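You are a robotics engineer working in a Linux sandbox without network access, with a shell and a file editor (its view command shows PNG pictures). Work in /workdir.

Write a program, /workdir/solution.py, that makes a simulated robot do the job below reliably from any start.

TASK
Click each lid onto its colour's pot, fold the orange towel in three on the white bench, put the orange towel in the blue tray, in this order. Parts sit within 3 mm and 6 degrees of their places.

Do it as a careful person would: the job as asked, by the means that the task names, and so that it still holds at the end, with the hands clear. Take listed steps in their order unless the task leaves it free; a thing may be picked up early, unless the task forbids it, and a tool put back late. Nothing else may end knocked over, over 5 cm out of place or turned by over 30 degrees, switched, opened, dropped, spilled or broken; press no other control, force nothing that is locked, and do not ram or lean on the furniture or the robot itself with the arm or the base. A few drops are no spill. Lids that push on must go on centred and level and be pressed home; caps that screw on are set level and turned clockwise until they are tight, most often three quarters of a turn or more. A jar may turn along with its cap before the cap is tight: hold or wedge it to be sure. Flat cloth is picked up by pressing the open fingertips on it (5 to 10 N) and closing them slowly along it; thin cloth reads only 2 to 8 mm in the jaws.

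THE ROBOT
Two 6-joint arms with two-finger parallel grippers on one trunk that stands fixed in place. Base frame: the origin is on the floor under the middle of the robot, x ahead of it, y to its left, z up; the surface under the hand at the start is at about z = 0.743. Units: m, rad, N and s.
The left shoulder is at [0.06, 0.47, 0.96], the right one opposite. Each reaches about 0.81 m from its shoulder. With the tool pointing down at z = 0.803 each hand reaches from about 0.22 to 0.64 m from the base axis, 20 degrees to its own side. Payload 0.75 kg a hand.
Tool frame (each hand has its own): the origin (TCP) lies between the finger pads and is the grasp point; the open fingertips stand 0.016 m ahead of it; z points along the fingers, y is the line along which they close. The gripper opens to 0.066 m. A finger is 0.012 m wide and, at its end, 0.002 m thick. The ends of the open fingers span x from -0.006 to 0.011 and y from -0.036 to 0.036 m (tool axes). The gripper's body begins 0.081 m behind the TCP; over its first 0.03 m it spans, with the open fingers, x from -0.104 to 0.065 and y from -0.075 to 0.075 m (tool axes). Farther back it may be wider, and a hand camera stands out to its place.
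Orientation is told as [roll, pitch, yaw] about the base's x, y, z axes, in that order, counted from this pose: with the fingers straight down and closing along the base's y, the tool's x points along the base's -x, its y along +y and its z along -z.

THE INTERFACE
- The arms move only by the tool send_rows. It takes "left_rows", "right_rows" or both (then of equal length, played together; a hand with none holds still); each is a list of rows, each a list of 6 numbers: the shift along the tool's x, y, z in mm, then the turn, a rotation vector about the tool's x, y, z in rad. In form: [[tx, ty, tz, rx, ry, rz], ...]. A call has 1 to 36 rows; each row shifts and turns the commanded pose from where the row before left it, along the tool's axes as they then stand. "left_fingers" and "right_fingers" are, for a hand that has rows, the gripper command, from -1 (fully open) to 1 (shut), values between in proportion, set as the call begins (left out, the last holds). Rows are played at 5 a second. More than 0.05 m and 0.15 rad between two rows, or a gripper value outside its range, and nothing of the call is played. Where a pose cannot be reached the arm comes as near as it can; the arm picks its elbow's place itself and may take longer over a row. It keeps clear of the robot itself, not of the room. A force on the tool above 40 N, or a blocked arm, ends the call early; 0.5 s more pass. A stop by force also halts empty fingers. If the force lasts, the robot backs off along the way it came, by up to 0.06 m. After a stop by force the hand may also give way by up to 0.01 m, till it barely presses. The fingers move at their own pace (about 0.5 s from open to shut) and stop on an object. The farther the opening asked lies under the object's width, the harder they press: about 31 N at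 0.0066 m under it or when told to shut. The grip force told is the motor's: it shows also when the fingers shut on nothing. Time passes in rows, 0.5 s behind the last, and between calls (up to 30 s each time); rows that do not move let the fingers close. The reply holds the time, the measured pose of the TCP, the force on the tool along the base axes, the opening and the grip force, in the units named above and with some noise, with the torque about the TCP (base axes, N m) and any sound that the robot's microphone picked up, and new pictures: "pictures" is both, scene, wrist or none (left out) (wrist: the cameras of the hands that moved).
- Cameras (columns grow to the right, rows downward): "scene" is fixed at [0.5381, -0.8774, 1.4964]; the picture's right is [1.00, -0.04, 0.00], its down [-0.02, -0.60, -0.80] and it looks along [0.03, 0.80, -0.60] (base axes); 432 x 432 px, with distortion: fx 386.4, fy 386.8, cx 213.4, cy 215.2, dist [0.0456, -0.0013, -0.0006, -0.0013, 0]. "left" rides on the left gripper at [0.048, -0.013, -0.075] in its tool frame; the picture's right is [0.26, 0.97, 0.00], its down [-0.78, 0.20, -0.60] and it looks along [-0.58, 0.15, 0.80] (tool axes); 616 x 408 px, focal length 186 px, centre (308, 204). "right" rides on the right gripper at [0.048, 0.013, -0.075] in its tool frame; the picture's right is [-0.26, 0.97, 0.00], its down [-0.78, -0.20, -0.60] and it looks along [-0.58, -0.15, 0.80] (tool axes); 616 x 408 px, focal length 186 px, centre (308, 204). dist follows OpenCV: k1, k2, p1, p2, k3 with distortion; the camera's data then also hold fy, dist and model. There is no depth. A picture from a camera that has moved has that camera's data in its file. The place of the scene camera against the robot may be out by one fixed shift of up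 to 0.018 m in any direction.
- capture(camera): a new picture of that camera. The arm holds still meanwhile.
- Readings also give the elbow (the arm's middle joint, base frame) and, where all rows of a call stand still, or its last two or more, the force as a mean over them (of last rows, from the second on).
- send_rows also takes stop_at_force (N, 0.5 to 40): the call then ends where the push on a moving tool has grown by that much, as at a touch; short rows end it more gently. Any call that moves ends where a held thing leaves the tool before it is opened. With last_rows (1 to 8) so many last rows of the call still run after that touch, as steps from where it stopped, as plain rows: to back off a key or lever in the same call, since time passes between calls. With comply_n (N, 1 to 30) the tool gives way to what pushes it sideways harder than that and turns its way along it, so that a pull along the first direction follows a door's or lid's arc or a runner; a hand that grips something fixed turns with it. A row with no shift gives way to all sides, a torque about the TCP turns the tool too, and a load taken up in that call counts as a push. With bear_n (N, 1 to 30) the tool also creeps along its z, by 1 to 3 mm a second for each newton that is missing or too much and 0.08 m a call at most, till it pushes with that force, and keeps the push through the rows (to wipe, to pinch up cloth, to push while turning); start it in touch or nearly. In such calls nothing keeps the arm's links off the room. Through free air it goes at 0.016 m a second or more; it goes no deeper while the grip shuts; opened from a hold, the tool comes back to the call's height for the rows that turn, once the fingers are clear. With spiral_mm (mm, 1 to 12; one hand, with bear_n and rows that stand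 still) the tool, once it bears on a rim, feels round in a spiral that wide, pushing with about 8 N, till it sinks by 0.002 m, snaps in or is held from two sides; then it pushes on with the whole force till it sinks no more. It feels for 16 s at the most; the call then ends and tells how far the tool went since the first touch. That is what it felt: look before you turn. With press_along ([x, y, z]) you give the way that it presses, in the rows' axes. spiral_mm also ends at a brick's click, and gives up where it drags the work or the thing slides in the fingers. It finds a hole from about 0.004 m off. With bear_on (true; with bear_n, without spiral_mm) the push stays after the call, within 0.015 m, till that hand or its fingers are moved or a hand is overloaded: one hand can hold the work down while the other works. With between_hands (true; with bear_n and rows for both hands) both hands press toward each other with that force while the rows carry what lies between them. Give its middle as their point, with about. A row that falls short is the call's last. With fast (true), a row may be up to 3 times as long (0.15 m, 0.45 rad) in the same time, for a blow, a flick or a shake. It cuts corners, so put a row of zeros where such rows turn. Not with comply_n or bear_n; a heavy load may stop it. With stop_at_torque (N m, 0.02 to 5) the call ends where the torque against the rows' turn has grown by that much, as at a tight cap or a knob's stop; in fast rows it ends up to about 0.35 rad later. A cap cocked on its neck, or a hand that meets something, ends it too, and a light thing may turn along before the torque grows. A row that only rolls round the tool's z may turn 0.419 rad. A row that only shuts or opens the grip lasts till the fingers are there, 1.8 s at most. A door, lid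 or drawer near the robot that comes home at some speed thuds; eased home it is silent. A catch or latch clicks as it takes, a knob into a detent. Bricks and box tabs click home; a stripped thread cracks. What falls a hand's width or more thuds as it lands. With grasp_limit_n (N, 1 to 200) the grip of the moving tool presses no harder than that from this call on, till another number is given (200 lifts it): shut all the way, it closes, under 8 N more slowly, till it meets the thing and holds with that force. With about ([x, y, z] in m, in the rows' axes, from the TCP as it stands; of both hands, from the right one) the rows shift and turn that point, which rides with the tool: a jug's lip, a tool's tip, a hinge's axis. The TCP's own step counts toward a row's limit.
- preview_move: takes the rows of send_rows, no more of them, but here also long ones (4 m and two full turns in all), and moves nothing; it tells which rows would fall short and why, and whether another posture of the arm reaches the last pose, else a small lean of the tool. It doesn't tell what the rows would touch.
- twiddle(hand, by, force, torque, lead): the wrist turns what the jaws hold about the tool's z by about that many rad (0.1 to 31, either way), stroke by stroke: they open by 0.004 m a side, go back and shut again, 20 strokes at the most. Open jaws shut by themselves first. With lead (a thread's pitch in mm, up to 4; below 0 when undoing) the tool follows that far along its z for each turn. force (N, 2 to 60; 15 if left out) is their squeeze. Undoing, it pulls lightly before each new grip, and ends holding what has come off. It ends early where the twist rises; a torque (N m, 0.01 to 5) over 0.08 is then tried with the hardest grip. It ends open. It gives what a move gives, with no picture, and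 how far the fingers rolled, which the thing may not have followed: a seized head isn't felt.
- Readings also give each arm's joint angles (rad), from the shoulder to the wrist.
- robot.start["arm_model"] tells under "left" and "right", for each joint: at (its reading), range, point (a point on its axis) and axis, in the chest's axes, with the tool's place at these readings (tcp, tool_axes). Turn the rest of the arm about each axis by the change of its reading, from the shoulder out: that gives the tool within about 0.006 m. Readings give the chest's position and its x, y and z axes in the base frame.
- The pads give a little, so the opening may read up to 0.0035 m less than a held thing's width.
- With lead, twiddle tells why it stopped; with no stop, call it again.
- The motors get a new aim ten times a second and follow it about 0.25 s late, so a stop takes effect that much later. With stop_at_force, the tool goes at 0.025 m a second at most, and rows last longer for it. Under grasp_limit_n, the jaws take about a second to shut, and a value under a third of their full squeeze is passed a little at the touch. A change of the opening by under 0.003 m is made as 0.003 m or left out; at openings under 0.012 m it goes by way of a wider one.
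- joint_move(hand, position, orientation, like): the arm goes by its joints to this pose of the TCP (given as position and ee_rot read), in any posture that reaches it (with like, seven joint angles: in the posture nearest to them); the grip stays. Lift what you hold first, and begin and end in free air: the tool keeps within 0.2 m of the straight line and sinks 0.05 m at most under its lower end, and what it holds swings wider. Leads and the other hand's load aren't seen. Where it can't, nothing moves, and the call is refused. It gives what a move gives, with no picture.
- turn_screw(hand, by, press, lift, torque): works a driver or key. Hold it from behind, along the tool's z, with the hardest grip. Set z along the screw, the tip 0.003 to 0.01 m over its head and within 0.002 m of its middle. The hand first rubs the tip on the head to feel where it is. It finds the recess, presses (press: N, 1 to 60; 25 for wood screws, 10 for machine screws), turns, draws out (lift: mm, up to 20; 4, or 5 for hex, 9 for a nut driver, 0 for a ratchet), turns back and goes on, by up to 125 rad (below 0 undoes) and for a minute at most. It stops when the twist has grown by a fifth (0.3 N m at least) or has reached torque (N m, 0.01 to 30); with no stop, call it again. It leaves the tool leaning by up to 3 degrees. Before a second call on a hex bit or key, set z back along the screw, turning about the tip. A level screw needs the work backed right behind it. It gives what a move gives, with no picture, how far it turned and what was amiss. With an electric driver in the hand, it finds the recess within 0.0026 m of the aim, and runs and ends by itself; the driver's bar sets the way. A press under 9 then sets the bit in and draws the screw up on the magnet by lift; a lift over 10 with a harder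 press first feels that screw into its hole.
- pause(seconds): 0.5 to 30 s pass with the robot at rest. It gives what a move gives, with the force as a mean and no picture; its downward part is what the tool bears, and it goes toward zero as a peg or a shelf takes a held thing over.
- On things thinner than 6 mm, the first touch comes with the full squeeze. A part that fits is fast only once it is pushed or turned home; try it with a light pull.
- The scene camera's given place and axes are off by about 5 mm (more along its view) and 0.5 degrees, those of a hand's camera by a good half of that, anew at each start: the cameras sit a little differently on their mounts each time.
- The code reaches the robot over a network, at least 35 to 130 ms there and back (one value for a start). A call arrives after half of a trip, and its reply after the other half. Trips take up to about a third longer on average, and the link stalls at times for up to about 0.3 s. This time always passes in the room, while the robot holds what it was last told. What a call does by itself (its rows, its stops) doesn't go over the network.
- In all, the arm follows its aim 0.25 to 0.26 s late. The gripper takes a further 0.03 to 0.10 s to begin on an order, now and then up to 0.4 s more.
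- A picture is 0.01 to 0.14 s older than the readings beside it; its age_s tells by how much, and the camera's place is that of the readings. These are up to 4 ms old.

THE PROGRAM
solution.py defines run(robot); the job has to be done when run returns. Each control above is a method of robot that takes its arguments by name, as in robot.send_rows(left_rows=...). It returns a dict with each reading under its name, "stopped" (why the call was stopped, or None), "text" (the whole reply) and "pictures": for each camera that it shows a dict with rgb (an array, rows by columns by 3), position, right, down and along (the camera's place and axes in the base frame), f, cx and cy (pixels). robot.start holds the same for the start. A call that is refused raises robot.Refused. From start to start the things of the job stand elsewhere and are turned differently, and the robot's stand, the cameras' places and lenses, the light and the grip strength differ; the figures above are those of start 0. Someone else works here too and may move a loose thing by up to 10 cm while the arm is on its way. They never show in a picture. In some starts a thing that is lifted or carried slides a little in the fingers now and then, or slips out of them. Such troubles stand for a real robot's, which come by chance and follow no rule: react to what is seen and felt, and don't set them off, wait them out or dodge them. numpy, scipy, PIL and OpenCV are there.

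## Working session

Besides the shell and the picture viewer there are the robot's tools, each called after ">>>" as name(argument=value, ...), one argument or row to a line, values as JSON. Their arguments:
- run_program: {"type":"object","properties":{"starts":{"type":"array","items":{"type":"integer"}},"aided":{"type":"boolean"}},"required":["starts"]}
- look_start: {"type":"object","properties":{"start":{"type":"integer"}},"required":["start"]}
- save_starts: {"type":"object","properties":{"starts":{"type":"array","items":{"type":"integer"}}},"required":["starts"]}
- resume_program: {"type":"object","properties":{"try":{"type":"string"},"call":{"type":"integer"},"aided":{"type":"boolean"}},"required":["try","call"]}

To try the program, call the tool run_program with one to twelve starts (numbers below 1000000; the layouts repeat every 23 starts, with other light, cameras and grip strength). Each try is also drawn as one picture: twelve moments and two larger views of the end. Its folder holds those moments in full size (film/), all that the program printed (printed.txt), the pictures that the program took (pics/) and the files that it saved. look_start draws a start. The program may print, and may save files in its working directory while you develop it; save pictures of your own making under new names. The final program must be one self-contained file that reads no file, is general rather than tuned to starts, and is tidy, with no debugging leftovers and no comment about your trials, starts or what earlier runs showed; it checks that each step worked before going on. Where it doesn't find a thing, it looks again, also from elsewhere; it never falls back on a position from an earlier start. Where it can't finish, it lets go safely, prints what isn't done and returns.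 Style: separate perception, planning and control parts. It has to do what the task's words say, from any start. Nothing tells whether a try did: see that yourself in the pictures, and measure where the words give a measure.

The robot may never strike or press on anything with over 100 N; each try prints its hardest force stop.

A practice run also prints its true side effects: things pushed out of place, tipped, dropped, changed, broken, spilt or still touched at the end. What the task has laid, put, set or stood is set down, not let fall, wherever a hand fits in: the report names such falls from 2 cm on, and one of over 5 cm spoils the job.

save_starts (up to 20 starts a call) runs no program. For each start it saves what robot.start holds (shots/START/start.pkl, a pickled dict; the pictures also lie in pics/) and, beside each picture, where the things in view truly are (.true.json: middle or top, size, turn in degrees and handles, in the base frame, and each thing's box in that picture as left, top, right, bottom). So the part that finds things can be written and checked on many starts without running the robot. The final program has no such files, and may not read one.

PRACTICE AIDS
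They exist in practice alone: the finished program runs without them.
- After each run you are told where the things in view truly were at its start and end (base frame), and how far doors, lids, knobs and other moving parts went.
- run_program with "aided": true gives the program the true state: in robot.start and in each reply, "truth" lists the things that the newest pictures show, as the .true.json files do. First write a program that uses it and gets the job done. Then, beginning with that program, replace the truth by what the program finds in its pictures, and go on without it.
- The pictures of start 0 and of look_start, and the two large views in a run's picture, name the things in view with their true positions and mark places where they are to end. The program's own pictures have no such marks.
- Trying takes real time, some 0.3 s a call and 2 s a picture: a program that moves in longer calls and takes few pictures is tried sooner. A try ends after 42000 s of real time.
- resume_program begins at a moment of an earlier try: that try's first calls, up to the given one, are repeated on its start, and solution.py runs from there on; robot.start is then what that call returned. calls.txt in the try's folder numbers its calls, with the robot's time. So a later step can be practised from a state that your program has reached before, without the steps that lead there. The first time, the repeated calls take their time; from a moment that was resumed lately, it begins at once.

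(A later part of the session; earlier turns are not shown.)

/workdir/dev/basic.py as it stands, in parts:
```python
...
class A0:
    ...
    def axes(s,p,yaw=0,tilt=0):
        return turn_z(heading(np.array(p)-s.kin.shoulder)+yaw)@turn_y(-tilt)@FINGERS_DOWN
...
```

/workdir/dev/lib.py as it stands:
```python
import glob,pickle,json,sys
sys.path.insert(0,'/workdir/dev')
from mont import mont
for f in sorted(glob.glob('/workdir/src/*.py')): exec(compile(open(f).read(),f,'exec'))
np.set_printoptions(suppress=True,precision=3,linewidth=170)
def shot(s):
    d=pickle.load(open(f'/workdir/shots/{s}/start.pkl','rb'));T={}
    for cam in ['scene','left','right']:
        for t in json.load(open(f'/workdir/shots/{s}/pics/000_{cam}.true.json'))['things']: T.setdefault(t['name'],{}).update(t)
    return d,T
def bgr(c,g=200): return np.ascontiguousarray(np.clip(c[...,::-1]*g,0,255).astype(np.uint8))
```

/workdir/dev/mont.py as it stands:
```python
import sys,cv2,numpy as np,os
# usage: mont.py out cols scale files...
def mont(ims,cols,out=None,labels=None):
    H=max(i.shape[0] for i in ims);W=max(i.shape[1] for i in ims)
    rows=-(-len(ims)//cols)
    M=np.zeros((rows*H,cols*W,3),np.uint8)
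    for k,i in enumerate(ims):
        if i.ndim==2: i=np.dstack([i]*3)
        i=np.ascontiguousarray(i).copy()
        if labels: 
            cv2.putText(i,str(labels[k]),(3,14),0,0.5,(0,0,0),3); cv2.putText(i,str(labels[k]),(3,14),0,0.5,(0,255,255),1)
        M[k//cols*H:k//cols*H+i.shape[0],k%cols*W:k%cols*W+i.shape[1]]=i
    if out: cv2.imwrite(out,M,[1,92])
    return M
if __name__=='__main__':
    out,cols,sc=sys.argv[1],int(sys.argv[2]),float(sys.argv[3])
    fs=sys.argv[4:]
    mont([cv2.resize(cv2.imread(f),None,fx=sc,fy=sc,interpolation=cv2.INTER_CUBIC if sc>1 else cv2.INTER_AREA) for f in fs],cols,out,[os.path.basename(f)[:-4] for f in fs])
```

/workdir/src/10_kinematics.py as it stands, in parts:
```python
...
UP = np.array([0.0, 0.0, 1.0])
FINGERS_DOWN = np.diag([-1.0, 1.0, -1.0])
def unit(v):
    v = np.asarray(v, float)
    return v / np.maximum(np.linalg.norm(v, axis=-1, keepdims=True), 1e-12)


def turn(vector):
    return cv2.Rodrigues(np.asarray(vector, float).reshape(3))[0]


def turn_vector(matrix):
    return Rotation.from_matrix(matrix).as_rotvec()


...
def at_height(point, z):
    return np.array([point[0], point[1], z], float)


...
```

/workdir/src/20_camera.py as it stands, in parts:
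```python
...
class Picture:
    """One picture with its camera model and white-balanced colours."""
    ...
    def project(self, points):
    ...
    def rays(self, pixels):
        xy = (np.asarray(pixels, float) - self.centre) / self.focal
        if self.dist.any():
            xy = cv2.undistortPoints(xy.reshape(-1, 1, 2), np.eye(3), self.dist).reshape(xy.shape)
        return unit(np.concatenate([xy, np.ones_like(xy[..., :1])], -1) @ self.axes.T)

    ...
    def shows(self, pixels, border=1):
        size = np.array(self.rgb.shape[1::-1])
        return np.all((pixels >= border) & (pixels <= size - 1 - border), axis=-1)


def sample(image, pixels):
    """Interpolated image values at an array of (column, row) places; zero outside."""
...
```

View /workdir/view/a.jpg

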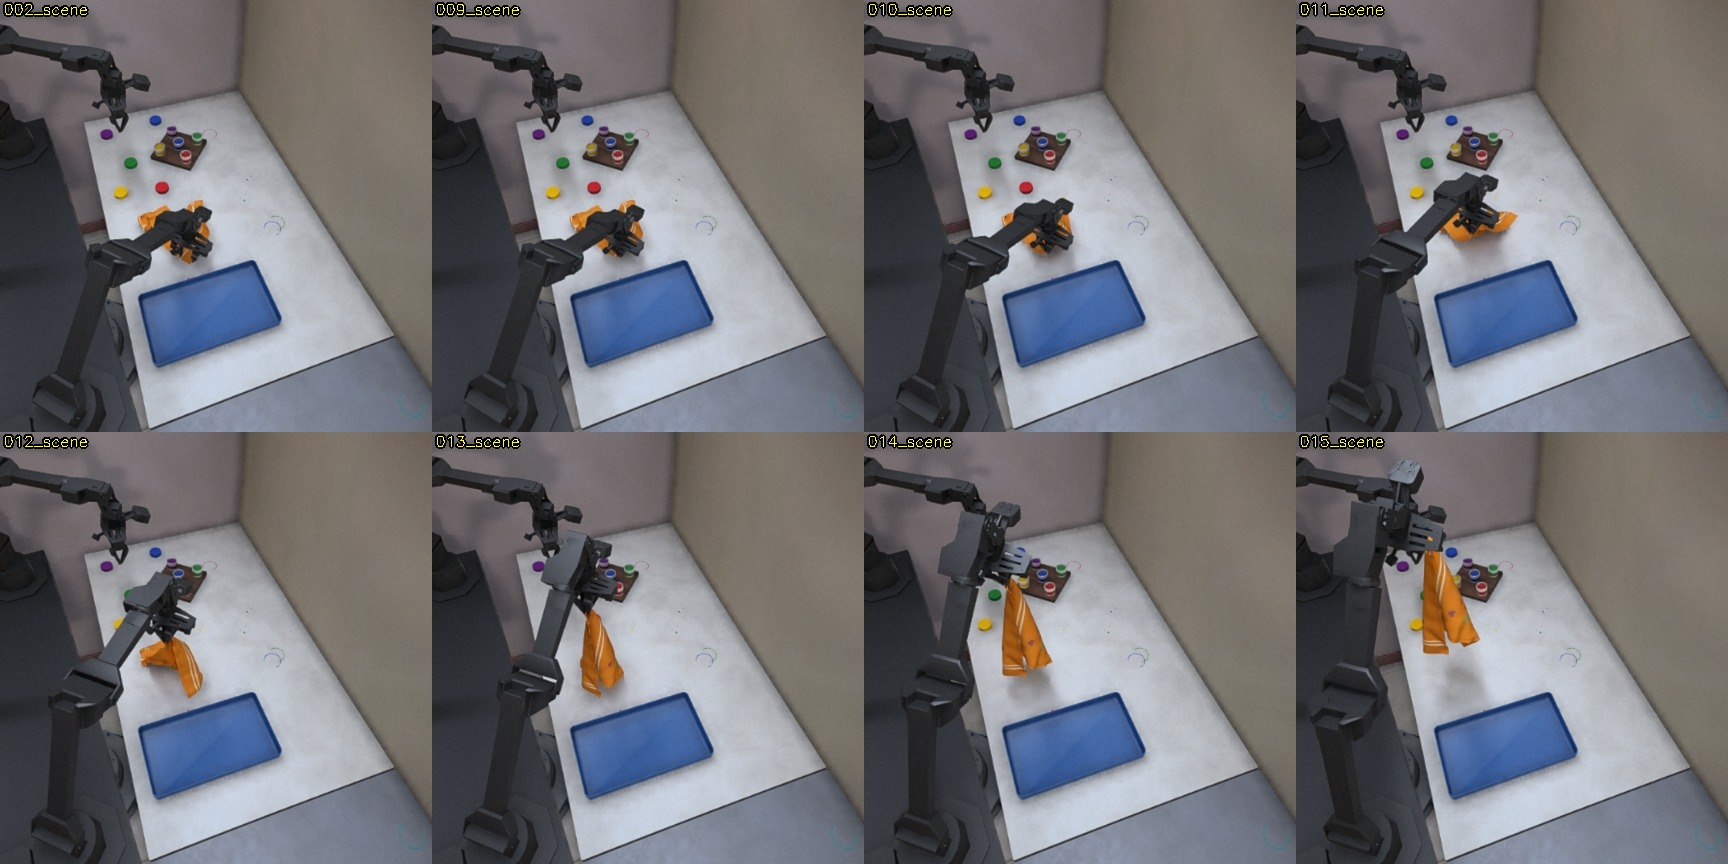

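View /workdir/view/b.jpg

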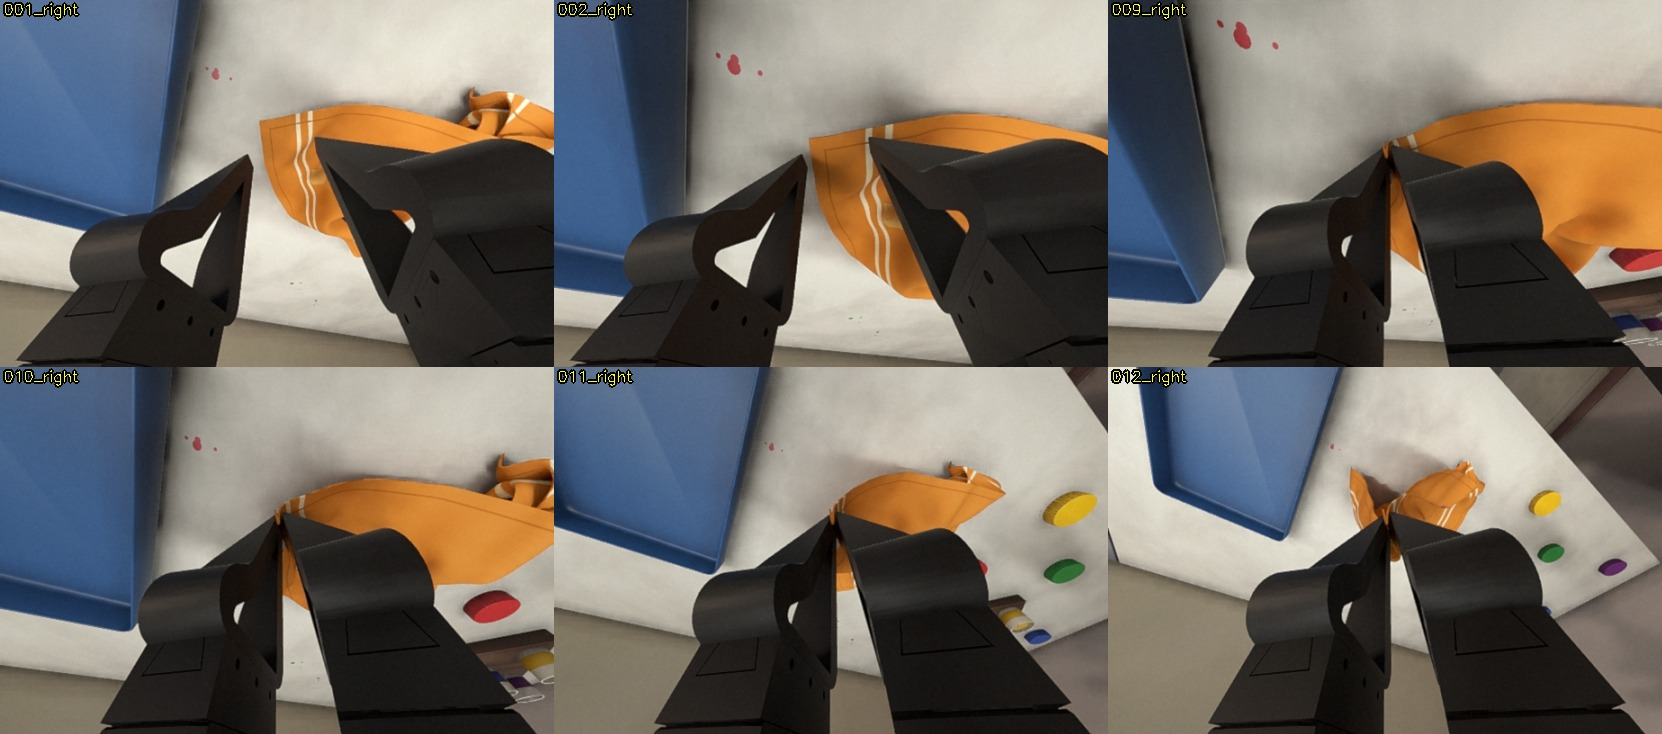

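```bash
cd /workdir
cat > dev/fing.py <<'E'
from lib import *
ims=[]
for h in('left','right'):
    M=[]
    for s in range(23):
        d,T=shot(s);P=Picture(d['pictures'][h]); M.append(P.colour.max(-1))
    M=np.median(M,0)
    R=Rotation.from_euler('xyz',d[h+'_ee_rot']).as_matrix()@FINGERS_DOWN
    P.position=R.T@(P.position-d[h+'_position']);P.axes=R.T@P.axes
    m=(M<.4).astype(np.uint8); m[M.shape[0]*6//10:]=(M<.22)[M.shape[0]*6//10:]
    im=cv2.resize(bgr(np.dstack([M]*3)**.6),None,fx=1.5,fy=1.5)
    for c in cv2.findContours(m,cv2.RETR_EXTERNAL,cv2.CHAIN_APPROX_NONE)[0]:
        if cv2.contourArea(c)<8000: continue
        for p in cv2.approxPolyDP(c,1.5,True)[:,0]:
            if abs(p[0]-308)>200: continue
            r=P.rays(p); y=.033*np.sign(p[0]-308); X=P.position+r*(y-P.position[1])/r[1]
            print(h,p,(X*1000).round(1)); cv2.circle(im,tuple((p*1.5).astype(int)),2,(0,0,255),-1)
    ims.append(im)
mont(ims,2,'/workdir/view/a.jpg')
E
cd dev; python3 fing.py
```

```text
left [371 180] [10.5 33.  11.7]
left [363 194] [ 0.9 33.  12.3]
left [364 203] [-1.1 33.   6.4]
left [365 201] [ 0.2 33.   6.5]
left [368 210] [-0.3 33.  -0.6]
left [364 213] [-4.  33.   1.3]
left [368 214] [-1.4 33.  -2.4]
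left [369 227] [-4.2 33.  -9. ]
left [372 228] [ -2.5  33.  -11.4]
left [374 235] [ -3.   33.  -15.4]
left [372 237] [ -4.8  33.  -15.1]
left [377 245] [ -3.6  33.  -20.8]
left [398 351] [-12.1  33.  -55.7]
left [413 376] [ -9.1  33.  -62. ]
left [420 379] [ -6.8  33.  -63. ]
left [427 387] [ -5.3  33.  -64.7]
left [433 407] [ -5.8  33.  -68. ]
left [496 246] [ 30.1  33.  -49.1]
left [493 247] [ 29.6  33.  -48.9]
left [493 243] [ 30.1  33.  -48.3]
left [498 243] [ 30.8  33.  -48.8]
left [490 242] [ 29.9  33.  -47.8]
left [442 215] [ 26.1  33.  -34.7]
left [414 202] [ 21.9  33.  -23. ]
left [412 199] [ 22.   33.  -21.4]
left [391 190] [17.1 33.  -8.1]
left [375 180] [12.7 33.   8. ]
left [242 150] [ 11.1 -33.    8.7]
left [207 150] [ 24.9 -33.  -26.6]
left [203 152] [ 25.2 -33.  -28.9]
left [194 151] [ 27.2 -33.  -33.2]
left [194 153] [ 26.7 -33.  -33.3]
left [112 389] [ -2.5 -33.  -67.8]
left [119 371] [ -1.1 -33.  -65.7]
left [125 366] [ -2.2 -33.  -64.8]
left [133 352] [ -2.  -33.  -62.8]
left [140 351] [ -4.7 -33.  -62. ]
left [161 327] [ -8.4 -33.  -56.4]
left [244 170] [ -2.6 -33.   15. ]
left [246 155] [  5.1 -33.   17.2]
right [248 181] [  4.2 -33.   19.3]
right [237 183] [ 10.  -33.    7.4]
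right [199 206] [ 18.8 -33.  -22.8]
right [173 217] [ 23.1 -33.  -33.5]
right [164 225] [ 23.5 -33.  -37.3]
right [161 223] [ 24.5 -33.  -37.5]
right [156 229] [ 24.4 -33.  -39.7]
right [154 228] [ 24.9 -33.  -39.9]
right [154 230] [ 24.6 -33.  -40.2]
right [152 229] [ 25.1 -33.  -40.4]
right [129 243] [ 26.7 -33.  -46.4]
right [131 244] [ 26.2 -33.  -46.3]
right [125 245] [ 27.  -33.  -47.2]
right [124 248] [ 26.7 -33.  -47.8]
right [122 246] [ 27.3 -33.  -47.7]
right [122 248] [ 27. -33. -48.]
right [189 407] [-12.2 -33.  -67.6]
right [196 384] [-11.8 -33.  -63.4]
right [201 376] [-12.7 -33.  -61.7]
right [216 363] [-17.6 -33.  -57.7]
right [220 350] [-17.7 -33.  -54.4]
right [224 346] [-19.2 -33.  -52.9]
right [243 244] [-10.5 -33.  -15.5]
right [252 208] [ -7.3 -33.    8.2]
right [254 192] [ -3.8 -33.   19.6]
right [372 150] [12.4 33.   2.1]
right [370 157] [ 7.4 33.   6.3]
right [373 169] [ 3.2 33.   2.3]
right [413 243] [ -0.7  33.  -38.1]
right [416 244] [  0.7  33.  -39.7]
right [455 320] [ -2.5  33.  -57.8]
right [469 340] [ -1.4  33.  -61.7]
right [499 366] [  3.6  33.  -66.6]
```

View /workdir/view/a.jpg

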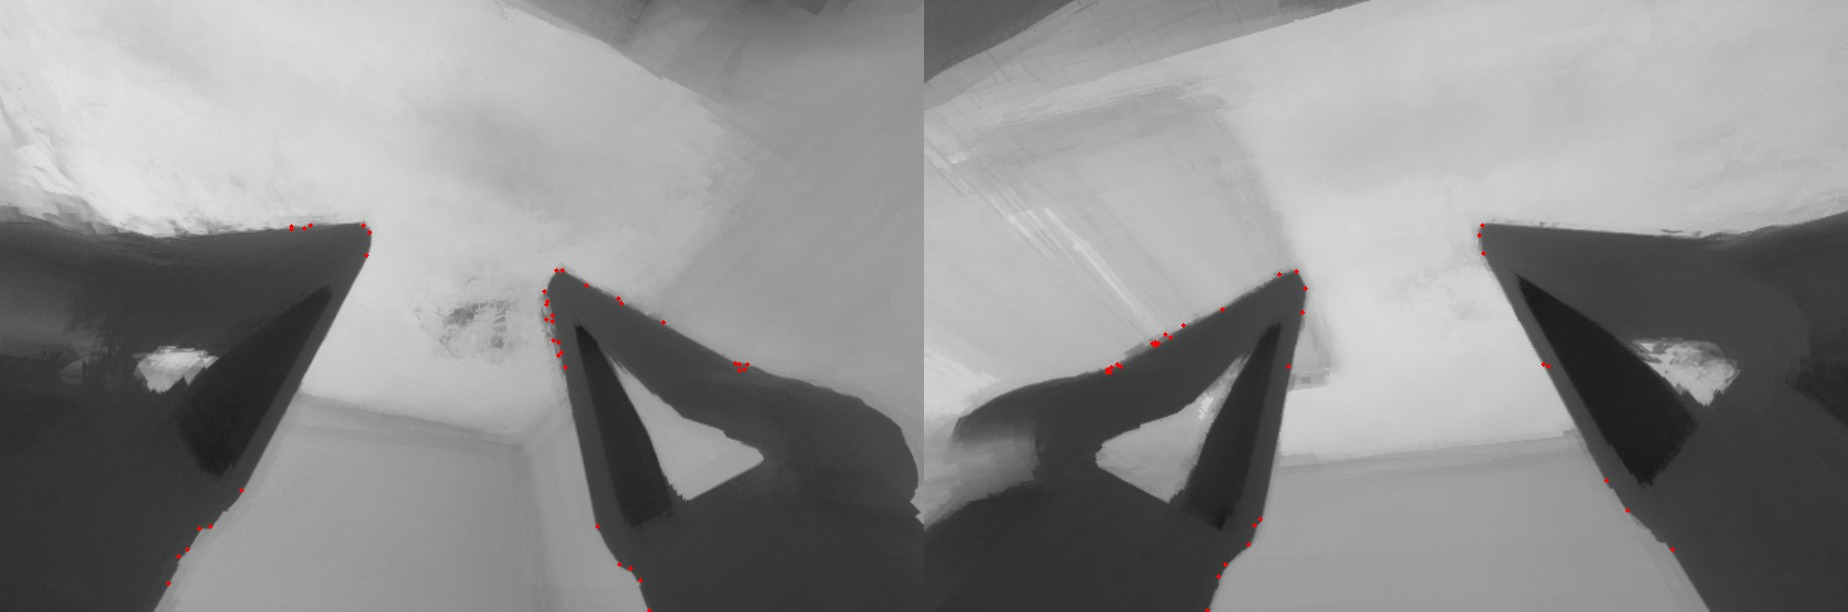

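```bash
cd /workdir && cat > src/30_fitting.py <<'E'
# ======================================================================================
# Perception: fitting known outlines to a picture
# ======================================================================================

@dataclass
class Contour:
    """Points on an outline in the thing's own frame, and the detector that finds them in a picture."""
    points: np.ndarray
    tangents: np.ndarray
    outward: np.ndarray
    detect: Callable


@dataclass
class Fit:
    """A fitted pose, its covariance, and for each contour the share of its points that was confirmed."""
    position: np.ndarray
    axes: np.ndarray
    covariance: np.ndarray = None
    support: np.ndarray = None

    def place(self, points):
        return self.position + np.asarray(points) @ self.axes.T


def peak_of(response, steps):
    """For each row, the place and height of its highest inner peak."""
    inner = response[:, 1:-1]
    peaks = np.where((inner >= response[:, :-2]) & (inner >= response[:, 2:]), inner, 0)
    rows, k = np.arange(len(response)), peaks.argmax(1)
    before, top, after = response[rows, k], response[rows, k + 1], response[rows, k + 2]
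    between = np.clip(0.5 * (after - before) / np.maximum(2 * top - before - after, 1e-9), -0.5, 0.5)
    return steps[k + 1] + between * (steps[1] - steps[0]), peaks[rows, k]


def step_detector(channel, hidden, least):
    """Finds where a channel falls off most steeply along the outward normals."""
    smooth = cv2.GaussianBlur(np.asarray(channel, np.float32), (0, 0), 0.8)

    def detect(pixels, normals, reach, _):
        steps = np.arange(-reach, reach + 0.01, 0.5)
        line = pixels[:, None] + normals[:, None] * steps[:, None]
        fall = sample(smooth, line - 1.5 * normals[:, None]) - sample(smooth, line + 1.5 * normals[:, None])
        offsets, strength = peak_of(fall, steps)
        return offsets, (strength > least) & (sample(1 - hidden, pixels + normals * offsets[:, None]) > 0.99)
    return detect


def ridge_detector(channel, hidden, width, least):
    """Finds the middle of a bright line of the given width in metres."""
    smooth = cv2.GaussianBlur(np.asarray(channel, np.float32), (0, 0), 0.7)

    def detect(pixels, normals, reach, pixels_per_metre):
        steps = np.arange(-reach, reach + 0.01, 0.5)
        line = pixels[:, None] + normals[:, None] * steps[:, None]
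        side = (normals * np.maximum(width * pixels_per_metre, 2.0)[:, None])[:, None]
        middle = (sample(smooth, line - side / 4) + sample(smooth, line) + sample(smooth, line + side / 4)) / 3
        rise = middle - np.maximum(sample(smooth, line - side), sample(smooth, line + side))
        offsets, strength = peak_of(middle * (ndimage.maximum_filter1d(rise, 3) > least), steps)
        return offsets, (strength > 0) & (sample(1 - hidden, pixels + normals * offsets[:, None]) > 0.99)
    return detect


def match_contour(picture, contour, pose, reach):
    """Edge pixels found near a contour, their normals, and which of them count."""
    points = pose.place(contour.points)
    pixels = picture.project(points)
    tangents = picture.project(points + 1e-4 * contour.tangents @ pose.axes.T) - pixels
    normals = unit(tangents[:, ::-1] * [1, -1])
    scale = np.sum((picture.project(points + 1e-4 * contour.outward @ pose.axes.T) - pixels) * normals, 1) / 1e-4
    normals *= np.sign(scale)[:, None]
    offsets, found = contour.detect(pixels, normals, reach, np.abs(scale))
    edges = pixels + normals * offsets[:, None]
    return edges, normals, found & picture.shows(edges, 5)


def fit_outline(picture, shape, guess, spread, reaches):
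    """Moves a rigid shape from a guessed pose onto the edges in a picture.

    `shape` gives the contours as seen from a viewpoint in the thing's frame, `spread` is the guess's
    uncertainty (three shifts, three turns) and `reaches` are the search ranges of the rounds in pixels.
    """
    pose = Fit(guess.position.copy(), guess.axes.copy())
    prior = np.diag(1 / np.square(spread))
    for reach in reaches:
        contours = shape((picture.position - pose.position) @ pose.axes)
        edges, normals, found = map(np.concatenate, zip(*[match_contour(picture, c, pose, reach) for c in contours]))
        model = np.concatenate([c.points for c in contours])
        scale = max(reach / 5, 0.6)
        for _ in range(4):
            points = pose.place(model)
            pixels = picture.project(points)
            miss = np.sum((pixels - edges) * normals, 1)
            slope = np.stack([np.sum((picture.project(points + 1e-5 * e) - pixels) * normals, 1) / 1e-5
                              for e in np.eye(3)], 1)
            jacobian = np.hstack([slope, np.cross(points - pose.position, slope)])
            weighted = jacobian.T * (found / (1 + (miss / scale) ** 2) / (2 * scale) ** 2)
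            strayed = np.r_[pose.position - guess.position, turn_vector(pose.axes @ guess.axes.T)]
            pose.covariance = np.linalg.inv(weighted @ jacobian + prior)
            change = -pose.covariance @ (weighted @ miss + prior @ strayed)
            pose.position, pose.axes = pose.position + change[:3], turn(change[3:]) @ pose.axes
    confirmed = np.split(found & (np.abs(miss) < 1.5), np.cumsum([len(c.points) for c in contours])[:-1])
    pose.support = np.array([part.mean() for part in confirmed])
    return pose


def circle(radius, count=48):
    """Points and outward directions round a level circle."""
    angles = np.linspace(0, 2 * np.pi, count, endpoint=False)
    outward = np.stack([np.cos(angles), np.sin(angles), np.zeros(count)], 1)
    return outward * radius, outward


def rectangle(half, count=24, corner=0.02):
    """Points and outward directions along the sides of a level rectangle, without its corners."""
    points, outward = [], []
    for normal in ([1, 0, 0], [0, 1, 0], [-1, 0, 0], [0, -1, 0]):
        along = np.cross(UP, normal) * (at_height(half, 0) - corner)
        points.append(at_height(half, 0) * normal + np.linspace(-1, 1, count)[:, None] * along)
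        outward.append(np.tile(np.array(normal, float), (count, 1)))
    return np.concatenate(points), np.concatenate(outward)


def prism_contour(base, height, viewpoint, detect):
    """The silhouette of an upright prism: its foot where a wall faces the viewer, else its top."""
    points, outward = base
    faces_away = np.sum((viewpoint - points) * outward, 1) < 0
    return Contour(points + np.outer(faces_away, UP * height), np.cross(UP, outward), outward, detect)


E
cat > src/00_head.py <<'E'
from dataclasses import dataclass
from typing import Callable

import cv2
import numpy as np
from scipy import ndimage
from scipy.optimize import least_squares
from scipy.spatial.transform import Rotation

NOMINAL_BENCH_Z = 0.743

E
cat > dev/fing2.py <<'E'
from lib import *
PS=[]
for h,sg in(('left',-1),('right',1)):
    for s in range(23):
        d,T=shot(s);P=Picture(d['pictures'][h])
        R=Rotation.from_euler('xyz',d[h+'_ee_rot']).as_matrix()@FINGERS_DOWN
        P.position=np.array([.048,.013*sg,-.0745]);P.axes=R.T@P.axes; PS.append(P)
def segs(m):
    x0,x1,x2,x3,y3,zt,yi=np.array(m)/1000
    return [((x0,yi,.012),(x1,yi,-.05),(-1,-1,0),24),((x0+.002,yi,zt),(x2-.002,yi,zt),(0,-1,1),10),((x2,.036,.013),(x3,y3,-.02),(1,0,0),20)]
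def shape(m,det):
    o=[]
    for s in(1,-1):
        for a,b,n,k in segs(m):
            f=np.array([1,s,1]);o.append(Contour(np.linspace(a,b,k)*f,np.tile(unit(np.subtract(b,a))*f,(k,1)),np.tile(unit(n)*f,(k,1)),det))
    return o
m=np.array([-3,-8,9,17,48,16,33.])
dets=[step_detector(-np.minimum(P.colour.max(-1),.7),np.zeros(P.rgb.shape[:2],np.float32),.08) for P in PS]
for it in range(6):
    F=[fit_outline(P,lambda v:shape(m,d),Fit(np.zeros(3),np.eye(3)),[.004]*3+[1e-5]*3,(30,20,10,5,3)) for P,d in zip(PS,dets)]
    M=[[match_contour(P,c,f,8 if it<3 else 3) for c in shape(m,d)] for P,d,f in zip(PS,dets,F)]
    M=[list(map(np.concatenate,zip(*a))) for a in M]
    def res(x):
        pts=np.concatenate([c.points for c in shape(x[:7],None)]);T=x[7:].reshape(-1,3)/1000
        return np.concatenate([((P.project(pts+t)-e)*n).sum(1)[ok] for P,t,(e,n,ok) in zip(PS,T,M)]+[[(x[5]-16)*100,(x[6]-33)*100,T[:,0].mean()*1e4]])
    x=least_squares(res,np.r_[m,np.ravel([f.position*1000 for f in F])],loss='soft_l1',max_nfev=6).x; m=x[:7]
    print(m,np.median(abs(res(x))))
T=x[7:].reshape(2,-1,3); print(T.mean(1),T.std(1))
print(np.array([f.support.mean() for f in F]).round(2)); print(T[0,[0,1,10,2]])
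E
cd dev; time python3 fing2.py
```

```text
[ -2.703 -10.133   9.302  17.491  45.441  16.001  33.002] 0.489752331709686
[ -1.329 -12.019   9.84   18.368  44.393  16.001  33.003] 0.5882046771246492
[ -1.903 -13.285   9.015  17.636  44.069  16.001  33.003] 0.5707201714798884
[ -1.564 -14.191   8.993  17.056  45.959  16.     33.003] 0.3498633507461628
[ -1.228 -14.315   9.256  16.986  47.129  16.     33.002] 0.31174837113653464
[ -1.29  -14.44    9.219  16.841  47.498  16.     33.002] 0.3065432561717224
[[ 0.149 -0.347 -0.485]
 [-0.149  1.467 -0.805]] [[2.962 1.919 2.81 ]
 [1.844 2.057 2.713]]
[0.87 0.87 0.88 0.88 0.89 0.88 0.89 0.88 0.89 0.88 0.89 0.86 0.59 0.86 0.89 0.88 0.74 0.89 0.9  0.88 0.73 0.83 0.73 0.9  0.89 0.74 0.73 0.74 0.9  0.83 0.74 0.89 0.9
 0.74 0.74 0.92 0.89 0.9  0.7  0.89 0.88 0.89 0.87 0.9  0.89 0.88]
[[ 2.69  -1.561 -3.651]
 [-0.513 -0.331 -2.729]
 [-1.005  1.859 -1.261]
 [-0.325  1.774  2.148]]
real	0m11.151s
user	0m15.409s
sys	0m0.575s
```

```bash
cd /workdir && cat >> dev/fing2.py <<'E'
print(np.mean([f.support for f in F[:23]],0),np.mean([f.support for f in F[23:]],0))
ims=[]
for i in (1,12,25,26):
    P=PS[i];im=cv2.resize(bgr(P.colour**.6),None,fx=3,fy=3,interpolation=cv2.INTER_CUBIC)
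    for c in shape(m,None):
        for q in P.project(F[i].place(c.points)): cv2.circle(im,tuple(np.round(q*3+1).astype(int)),1,(0,0,255),-1)
    ims.append(im[390:750,560:1300])
mont(ims,2,'/workdir/view/a.jpg')
E
cd dev; python3 fing2.py | tail -1
```

```text
[0.982 0.926 0.996 0.355 0.835 0.989] [0.391 0.674 0.998 0.989 0.987 1.   ]
```

View /workdir/view/a.jpg

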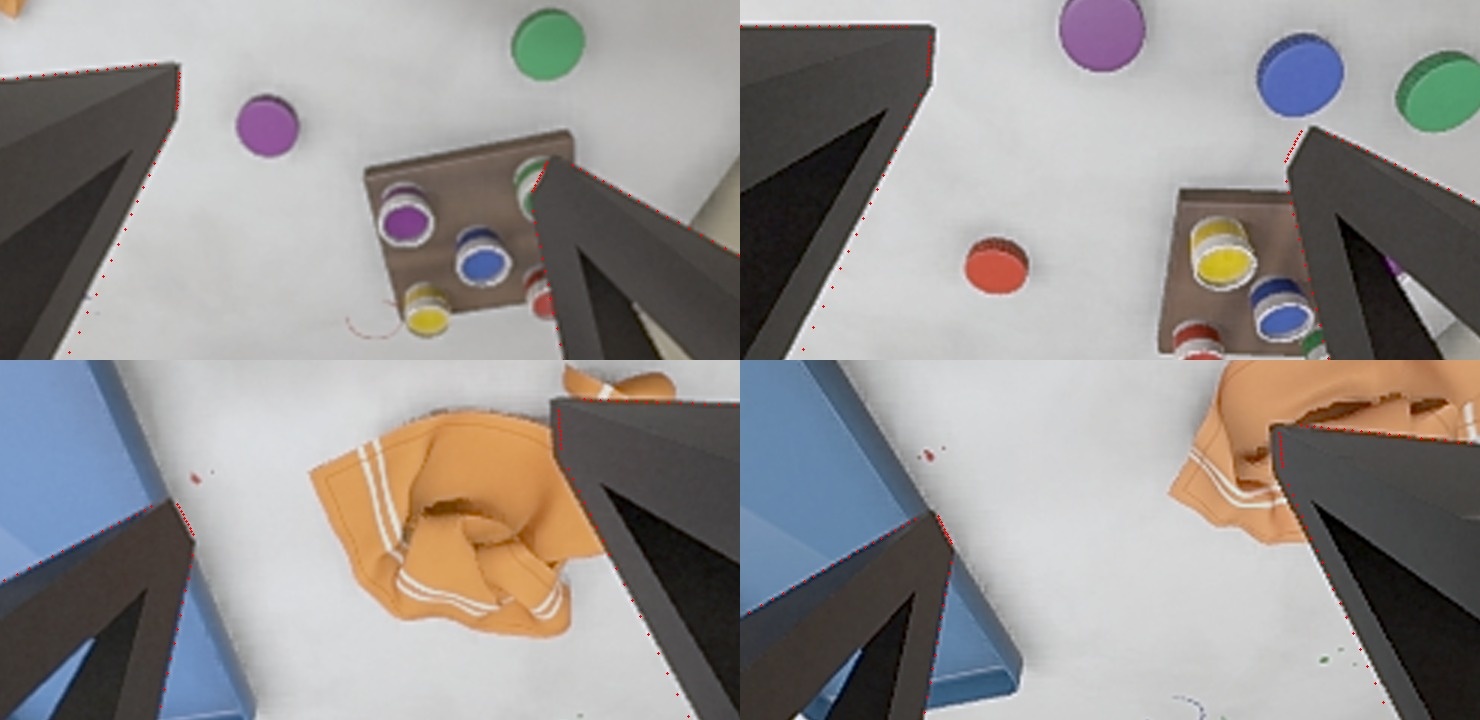

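```bash
cd /workdir && cat > dev/fing2.py <<'E'
from lib import *
from scipy.sparse import lil_matrix
PS=[];SG=[]
for h,sg in(('left',-1),('right',1)):
    for s in range(23):
        d,T=shot(s);P=Picture(d['pictures'][h])
        R=Rotation.from_euler('xyz',d[h+'_ee_rot']).as_matrix()@FINGERS_DOWN
        P.position=np.array([.048,.013*sg,-.0745]);P.axes=R.T@P.axes; PS.append(P);SG.append(sg)
one=np.array([[(-1.5,33,12),(-14,33,-45)],[(1,33,16),(7,33,16)],[(9.2,36,13),(17,47,-20)]],float)
m0=np.concatenate([one,one*[1,-1,1]]); N=np.array([(-1,-1,0),(0,-1,1),(1,0,0)]);N=np.concatenate([N,N*[1,-1,1]])
def shape(m,det,sg):
    f=np.array([1,sg,1])
    return [Contour(np.linspace(a,b,14)*f/1000,np.tile(unit(b-a)*f,(14,1)),np.tile(unit(n)*f,(14,1)),det) for (a,b),n in zip(m.reshape(6,2,3),N)]
m=m0.ravel()
dets=[step_detector(-np.minimum(P.colour.max(-1),.7),np.zeros(P.rgb.shape[:2],np.float32),.08) for P in PS]
for it in range(7):
    F=[fit_outline(P,lambda v:shape(m,d,sg),Fit(np.zeros(3),np.eye(3)),[.004]*3+[.005]*3,(30,20,10,5,3)) for P,d,sg in zip(PS,dets,SG)]
    M=[[match_contour(P,c,f,12 if it<3 else 3) for c in shape(m,d,sg)] for P,d,f,sg in zip(PS,dets,F,SG)]
    M=[list(map(np.concatenate,zip(*a))) for a in M]
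    def res(x):
        pts=np.concatenate([c.points for c in shape(x[:36],None,1)]);T=x[36:].reshape(-1,6)/1000; mm=x[:36].reshape(6,2,3)
        return np.concatenate([((P.project(pts*[1,sg,1]+np.cross(t[3:],pts*[1,sg,1])+t[:3])-e)*n).sum(1)[ok] for P,t,(e,n,ok),sg in zip(PS,T,M,SG)]+[(x[:36]-m0.ravel())*.1,T[:,3:].ravel()*100,T[:23,:3].mean(0)*1e4,T[23:,:3].mean(0)*1e4,[(mm[[1,4],:,2].mean()-16)*30]])
    x=least_squares(res,np.r_[m,np.ravel([np.r_[f.position,turn_vector(f.axes)]*1000 for f in F])],loss='soft_l1',f_scale=4 if it<2 else .7,max_nfev=6).x; m=x[:36]
    print(np.median(abs(res(x))))
print(m.reshape(6,6).round(1).tolist())
T=x[36:].reshape(2,-1,6); print(T.mean(1),T.std(1))
print(np.array([f.support.mean() for f in F]).round(2)); print(T[0,[0,1,10,2]])
E
cd dev; time python3 fing2.py
```

```text
0.20803609458120859
0.1374891881750271
0.19261420941054164
0.15056544143289882
0.1352437872843245
0.12575533328090183
0.12185708931104355
[[-0.7, 33.3, 14.7, -22.4, 39.2, -42.6], [3.5, 33.1, 15.4, 9.1, 34.1, 17.0], [9.7, 33.9, 13.5, 16.8, 50.5, -22.6], [-0.8, -31.5, 9.6, -20.9, -37.2, -45.9], [2.6, -31.0, 12.1, 4.8, -34.9, 19.5], [9.6, -33.7, 12.4, 16.0, -48.8, -19.6]]
[[ 0.203  0.363 -0.003 -0.022  0.295 -1.317]
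 [-0.21   0.568  0.001 -0.089 -0.294 -1.452]] [[2.998 1.944 2.878 2.481 2.032 2.294]
 [1.927 2.101 3.004 3.009 2.889 2.681]]
[0.79 0.75 0.77 0.79 0.8  0.77 0.79 0.79 0.81 0.79 0.79 0.77 0.79 0.79 0.79 0.81 0.8  0.79 0.81 0.76 0.79 0.77 0.8  0.79 0.81 0.93 0.79 0.8  0.77 0.77 0.79 0.79 0.79
 0.74 0.79 0.8  0.77 0.79 0.75 0.79 0.89 0.81 0.86 0.79 0.77 0.79]
[[ 2.869 -0.925 -3.422 -3.045  3.733 -3.097]
 [-0.505  0.374 -1.965  6.434  0.52  -0.768]
 [-0.944  2.742 -0.629 -0.315  2.128  1.318]
 [-0.156  2.343  2.449 -0.703  2.222 -4.023]]
real	0m23.193s
user	0m28.635s
sys	0m0.519s
```

```bash
cd /workdir/dev && sed -i 's/\[(mm\[\[1,4\],:,2\].mean()-16)\*30\]/(mm[[1,4],:,2]-16).ravel()*30,(mm[:3]-mm[3:]*[1,-1,1]).ravel()*50,(mm[1,:,0]-[1.5,7.5])*30,(mm[[0,2],:,2]-m0[[0,2],:,2]).ravel()*30/' fing2.py && python3 fing2.py | tail -11
```

```text
0.12493391912935572
[[-2.0, 33.1, 12.0, -18.4, 36.9, -45.0], [1.5, 32.7, 16.0, 7.5, 32.8, 16.0], [9.5, 35.5, 13.0, 17.2, 46.9, -20.0], [-2.0, -33.1, 12.0, -18.9, -36.7, -45.0], [1.5, -32.8, 16.0, 7.5, -32.8, 16.0], [9.5, -35.5, 13.0, 17.2, -46.9, -20.0]]
[[ 0.176 -0.222 -1.014 -2.302  0.502  0.265]
 [-0.291  1.184 -0.81   2.132 -0.15  -1.945]] [[2.977 1.897 2.891 1.907 1.297 1.7  ]
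 [1.923 2.042 3.065 2.192 1.385 2.048]]
[1.   0.99 1.   1.   1.   0.99 1.   1.   1.   1.   1.   0.98 0.99 0.96 1.   1.   1.   1.   1.   0.99 0.98 0.95 0.98 1.   1.   1.   0.99 1.   1.   0.99 0.99 1.   1.
 0.94 0.99 1.   1.   1.   0.95 1.   0.99 1.   1.   1.   1.   1.  ]
[[ 2.769 -1.445 -4.312 -2.876  2.095 -0.34 ]
 [-0.494 -0.215 -3.173  0.842  0.685 -0.286]
 [-0.909  2.066 -1.879 -4.271  0.914  2.015]
 [-0.202  1.764  1.436 -3.453  0.541 -1.672]]
```

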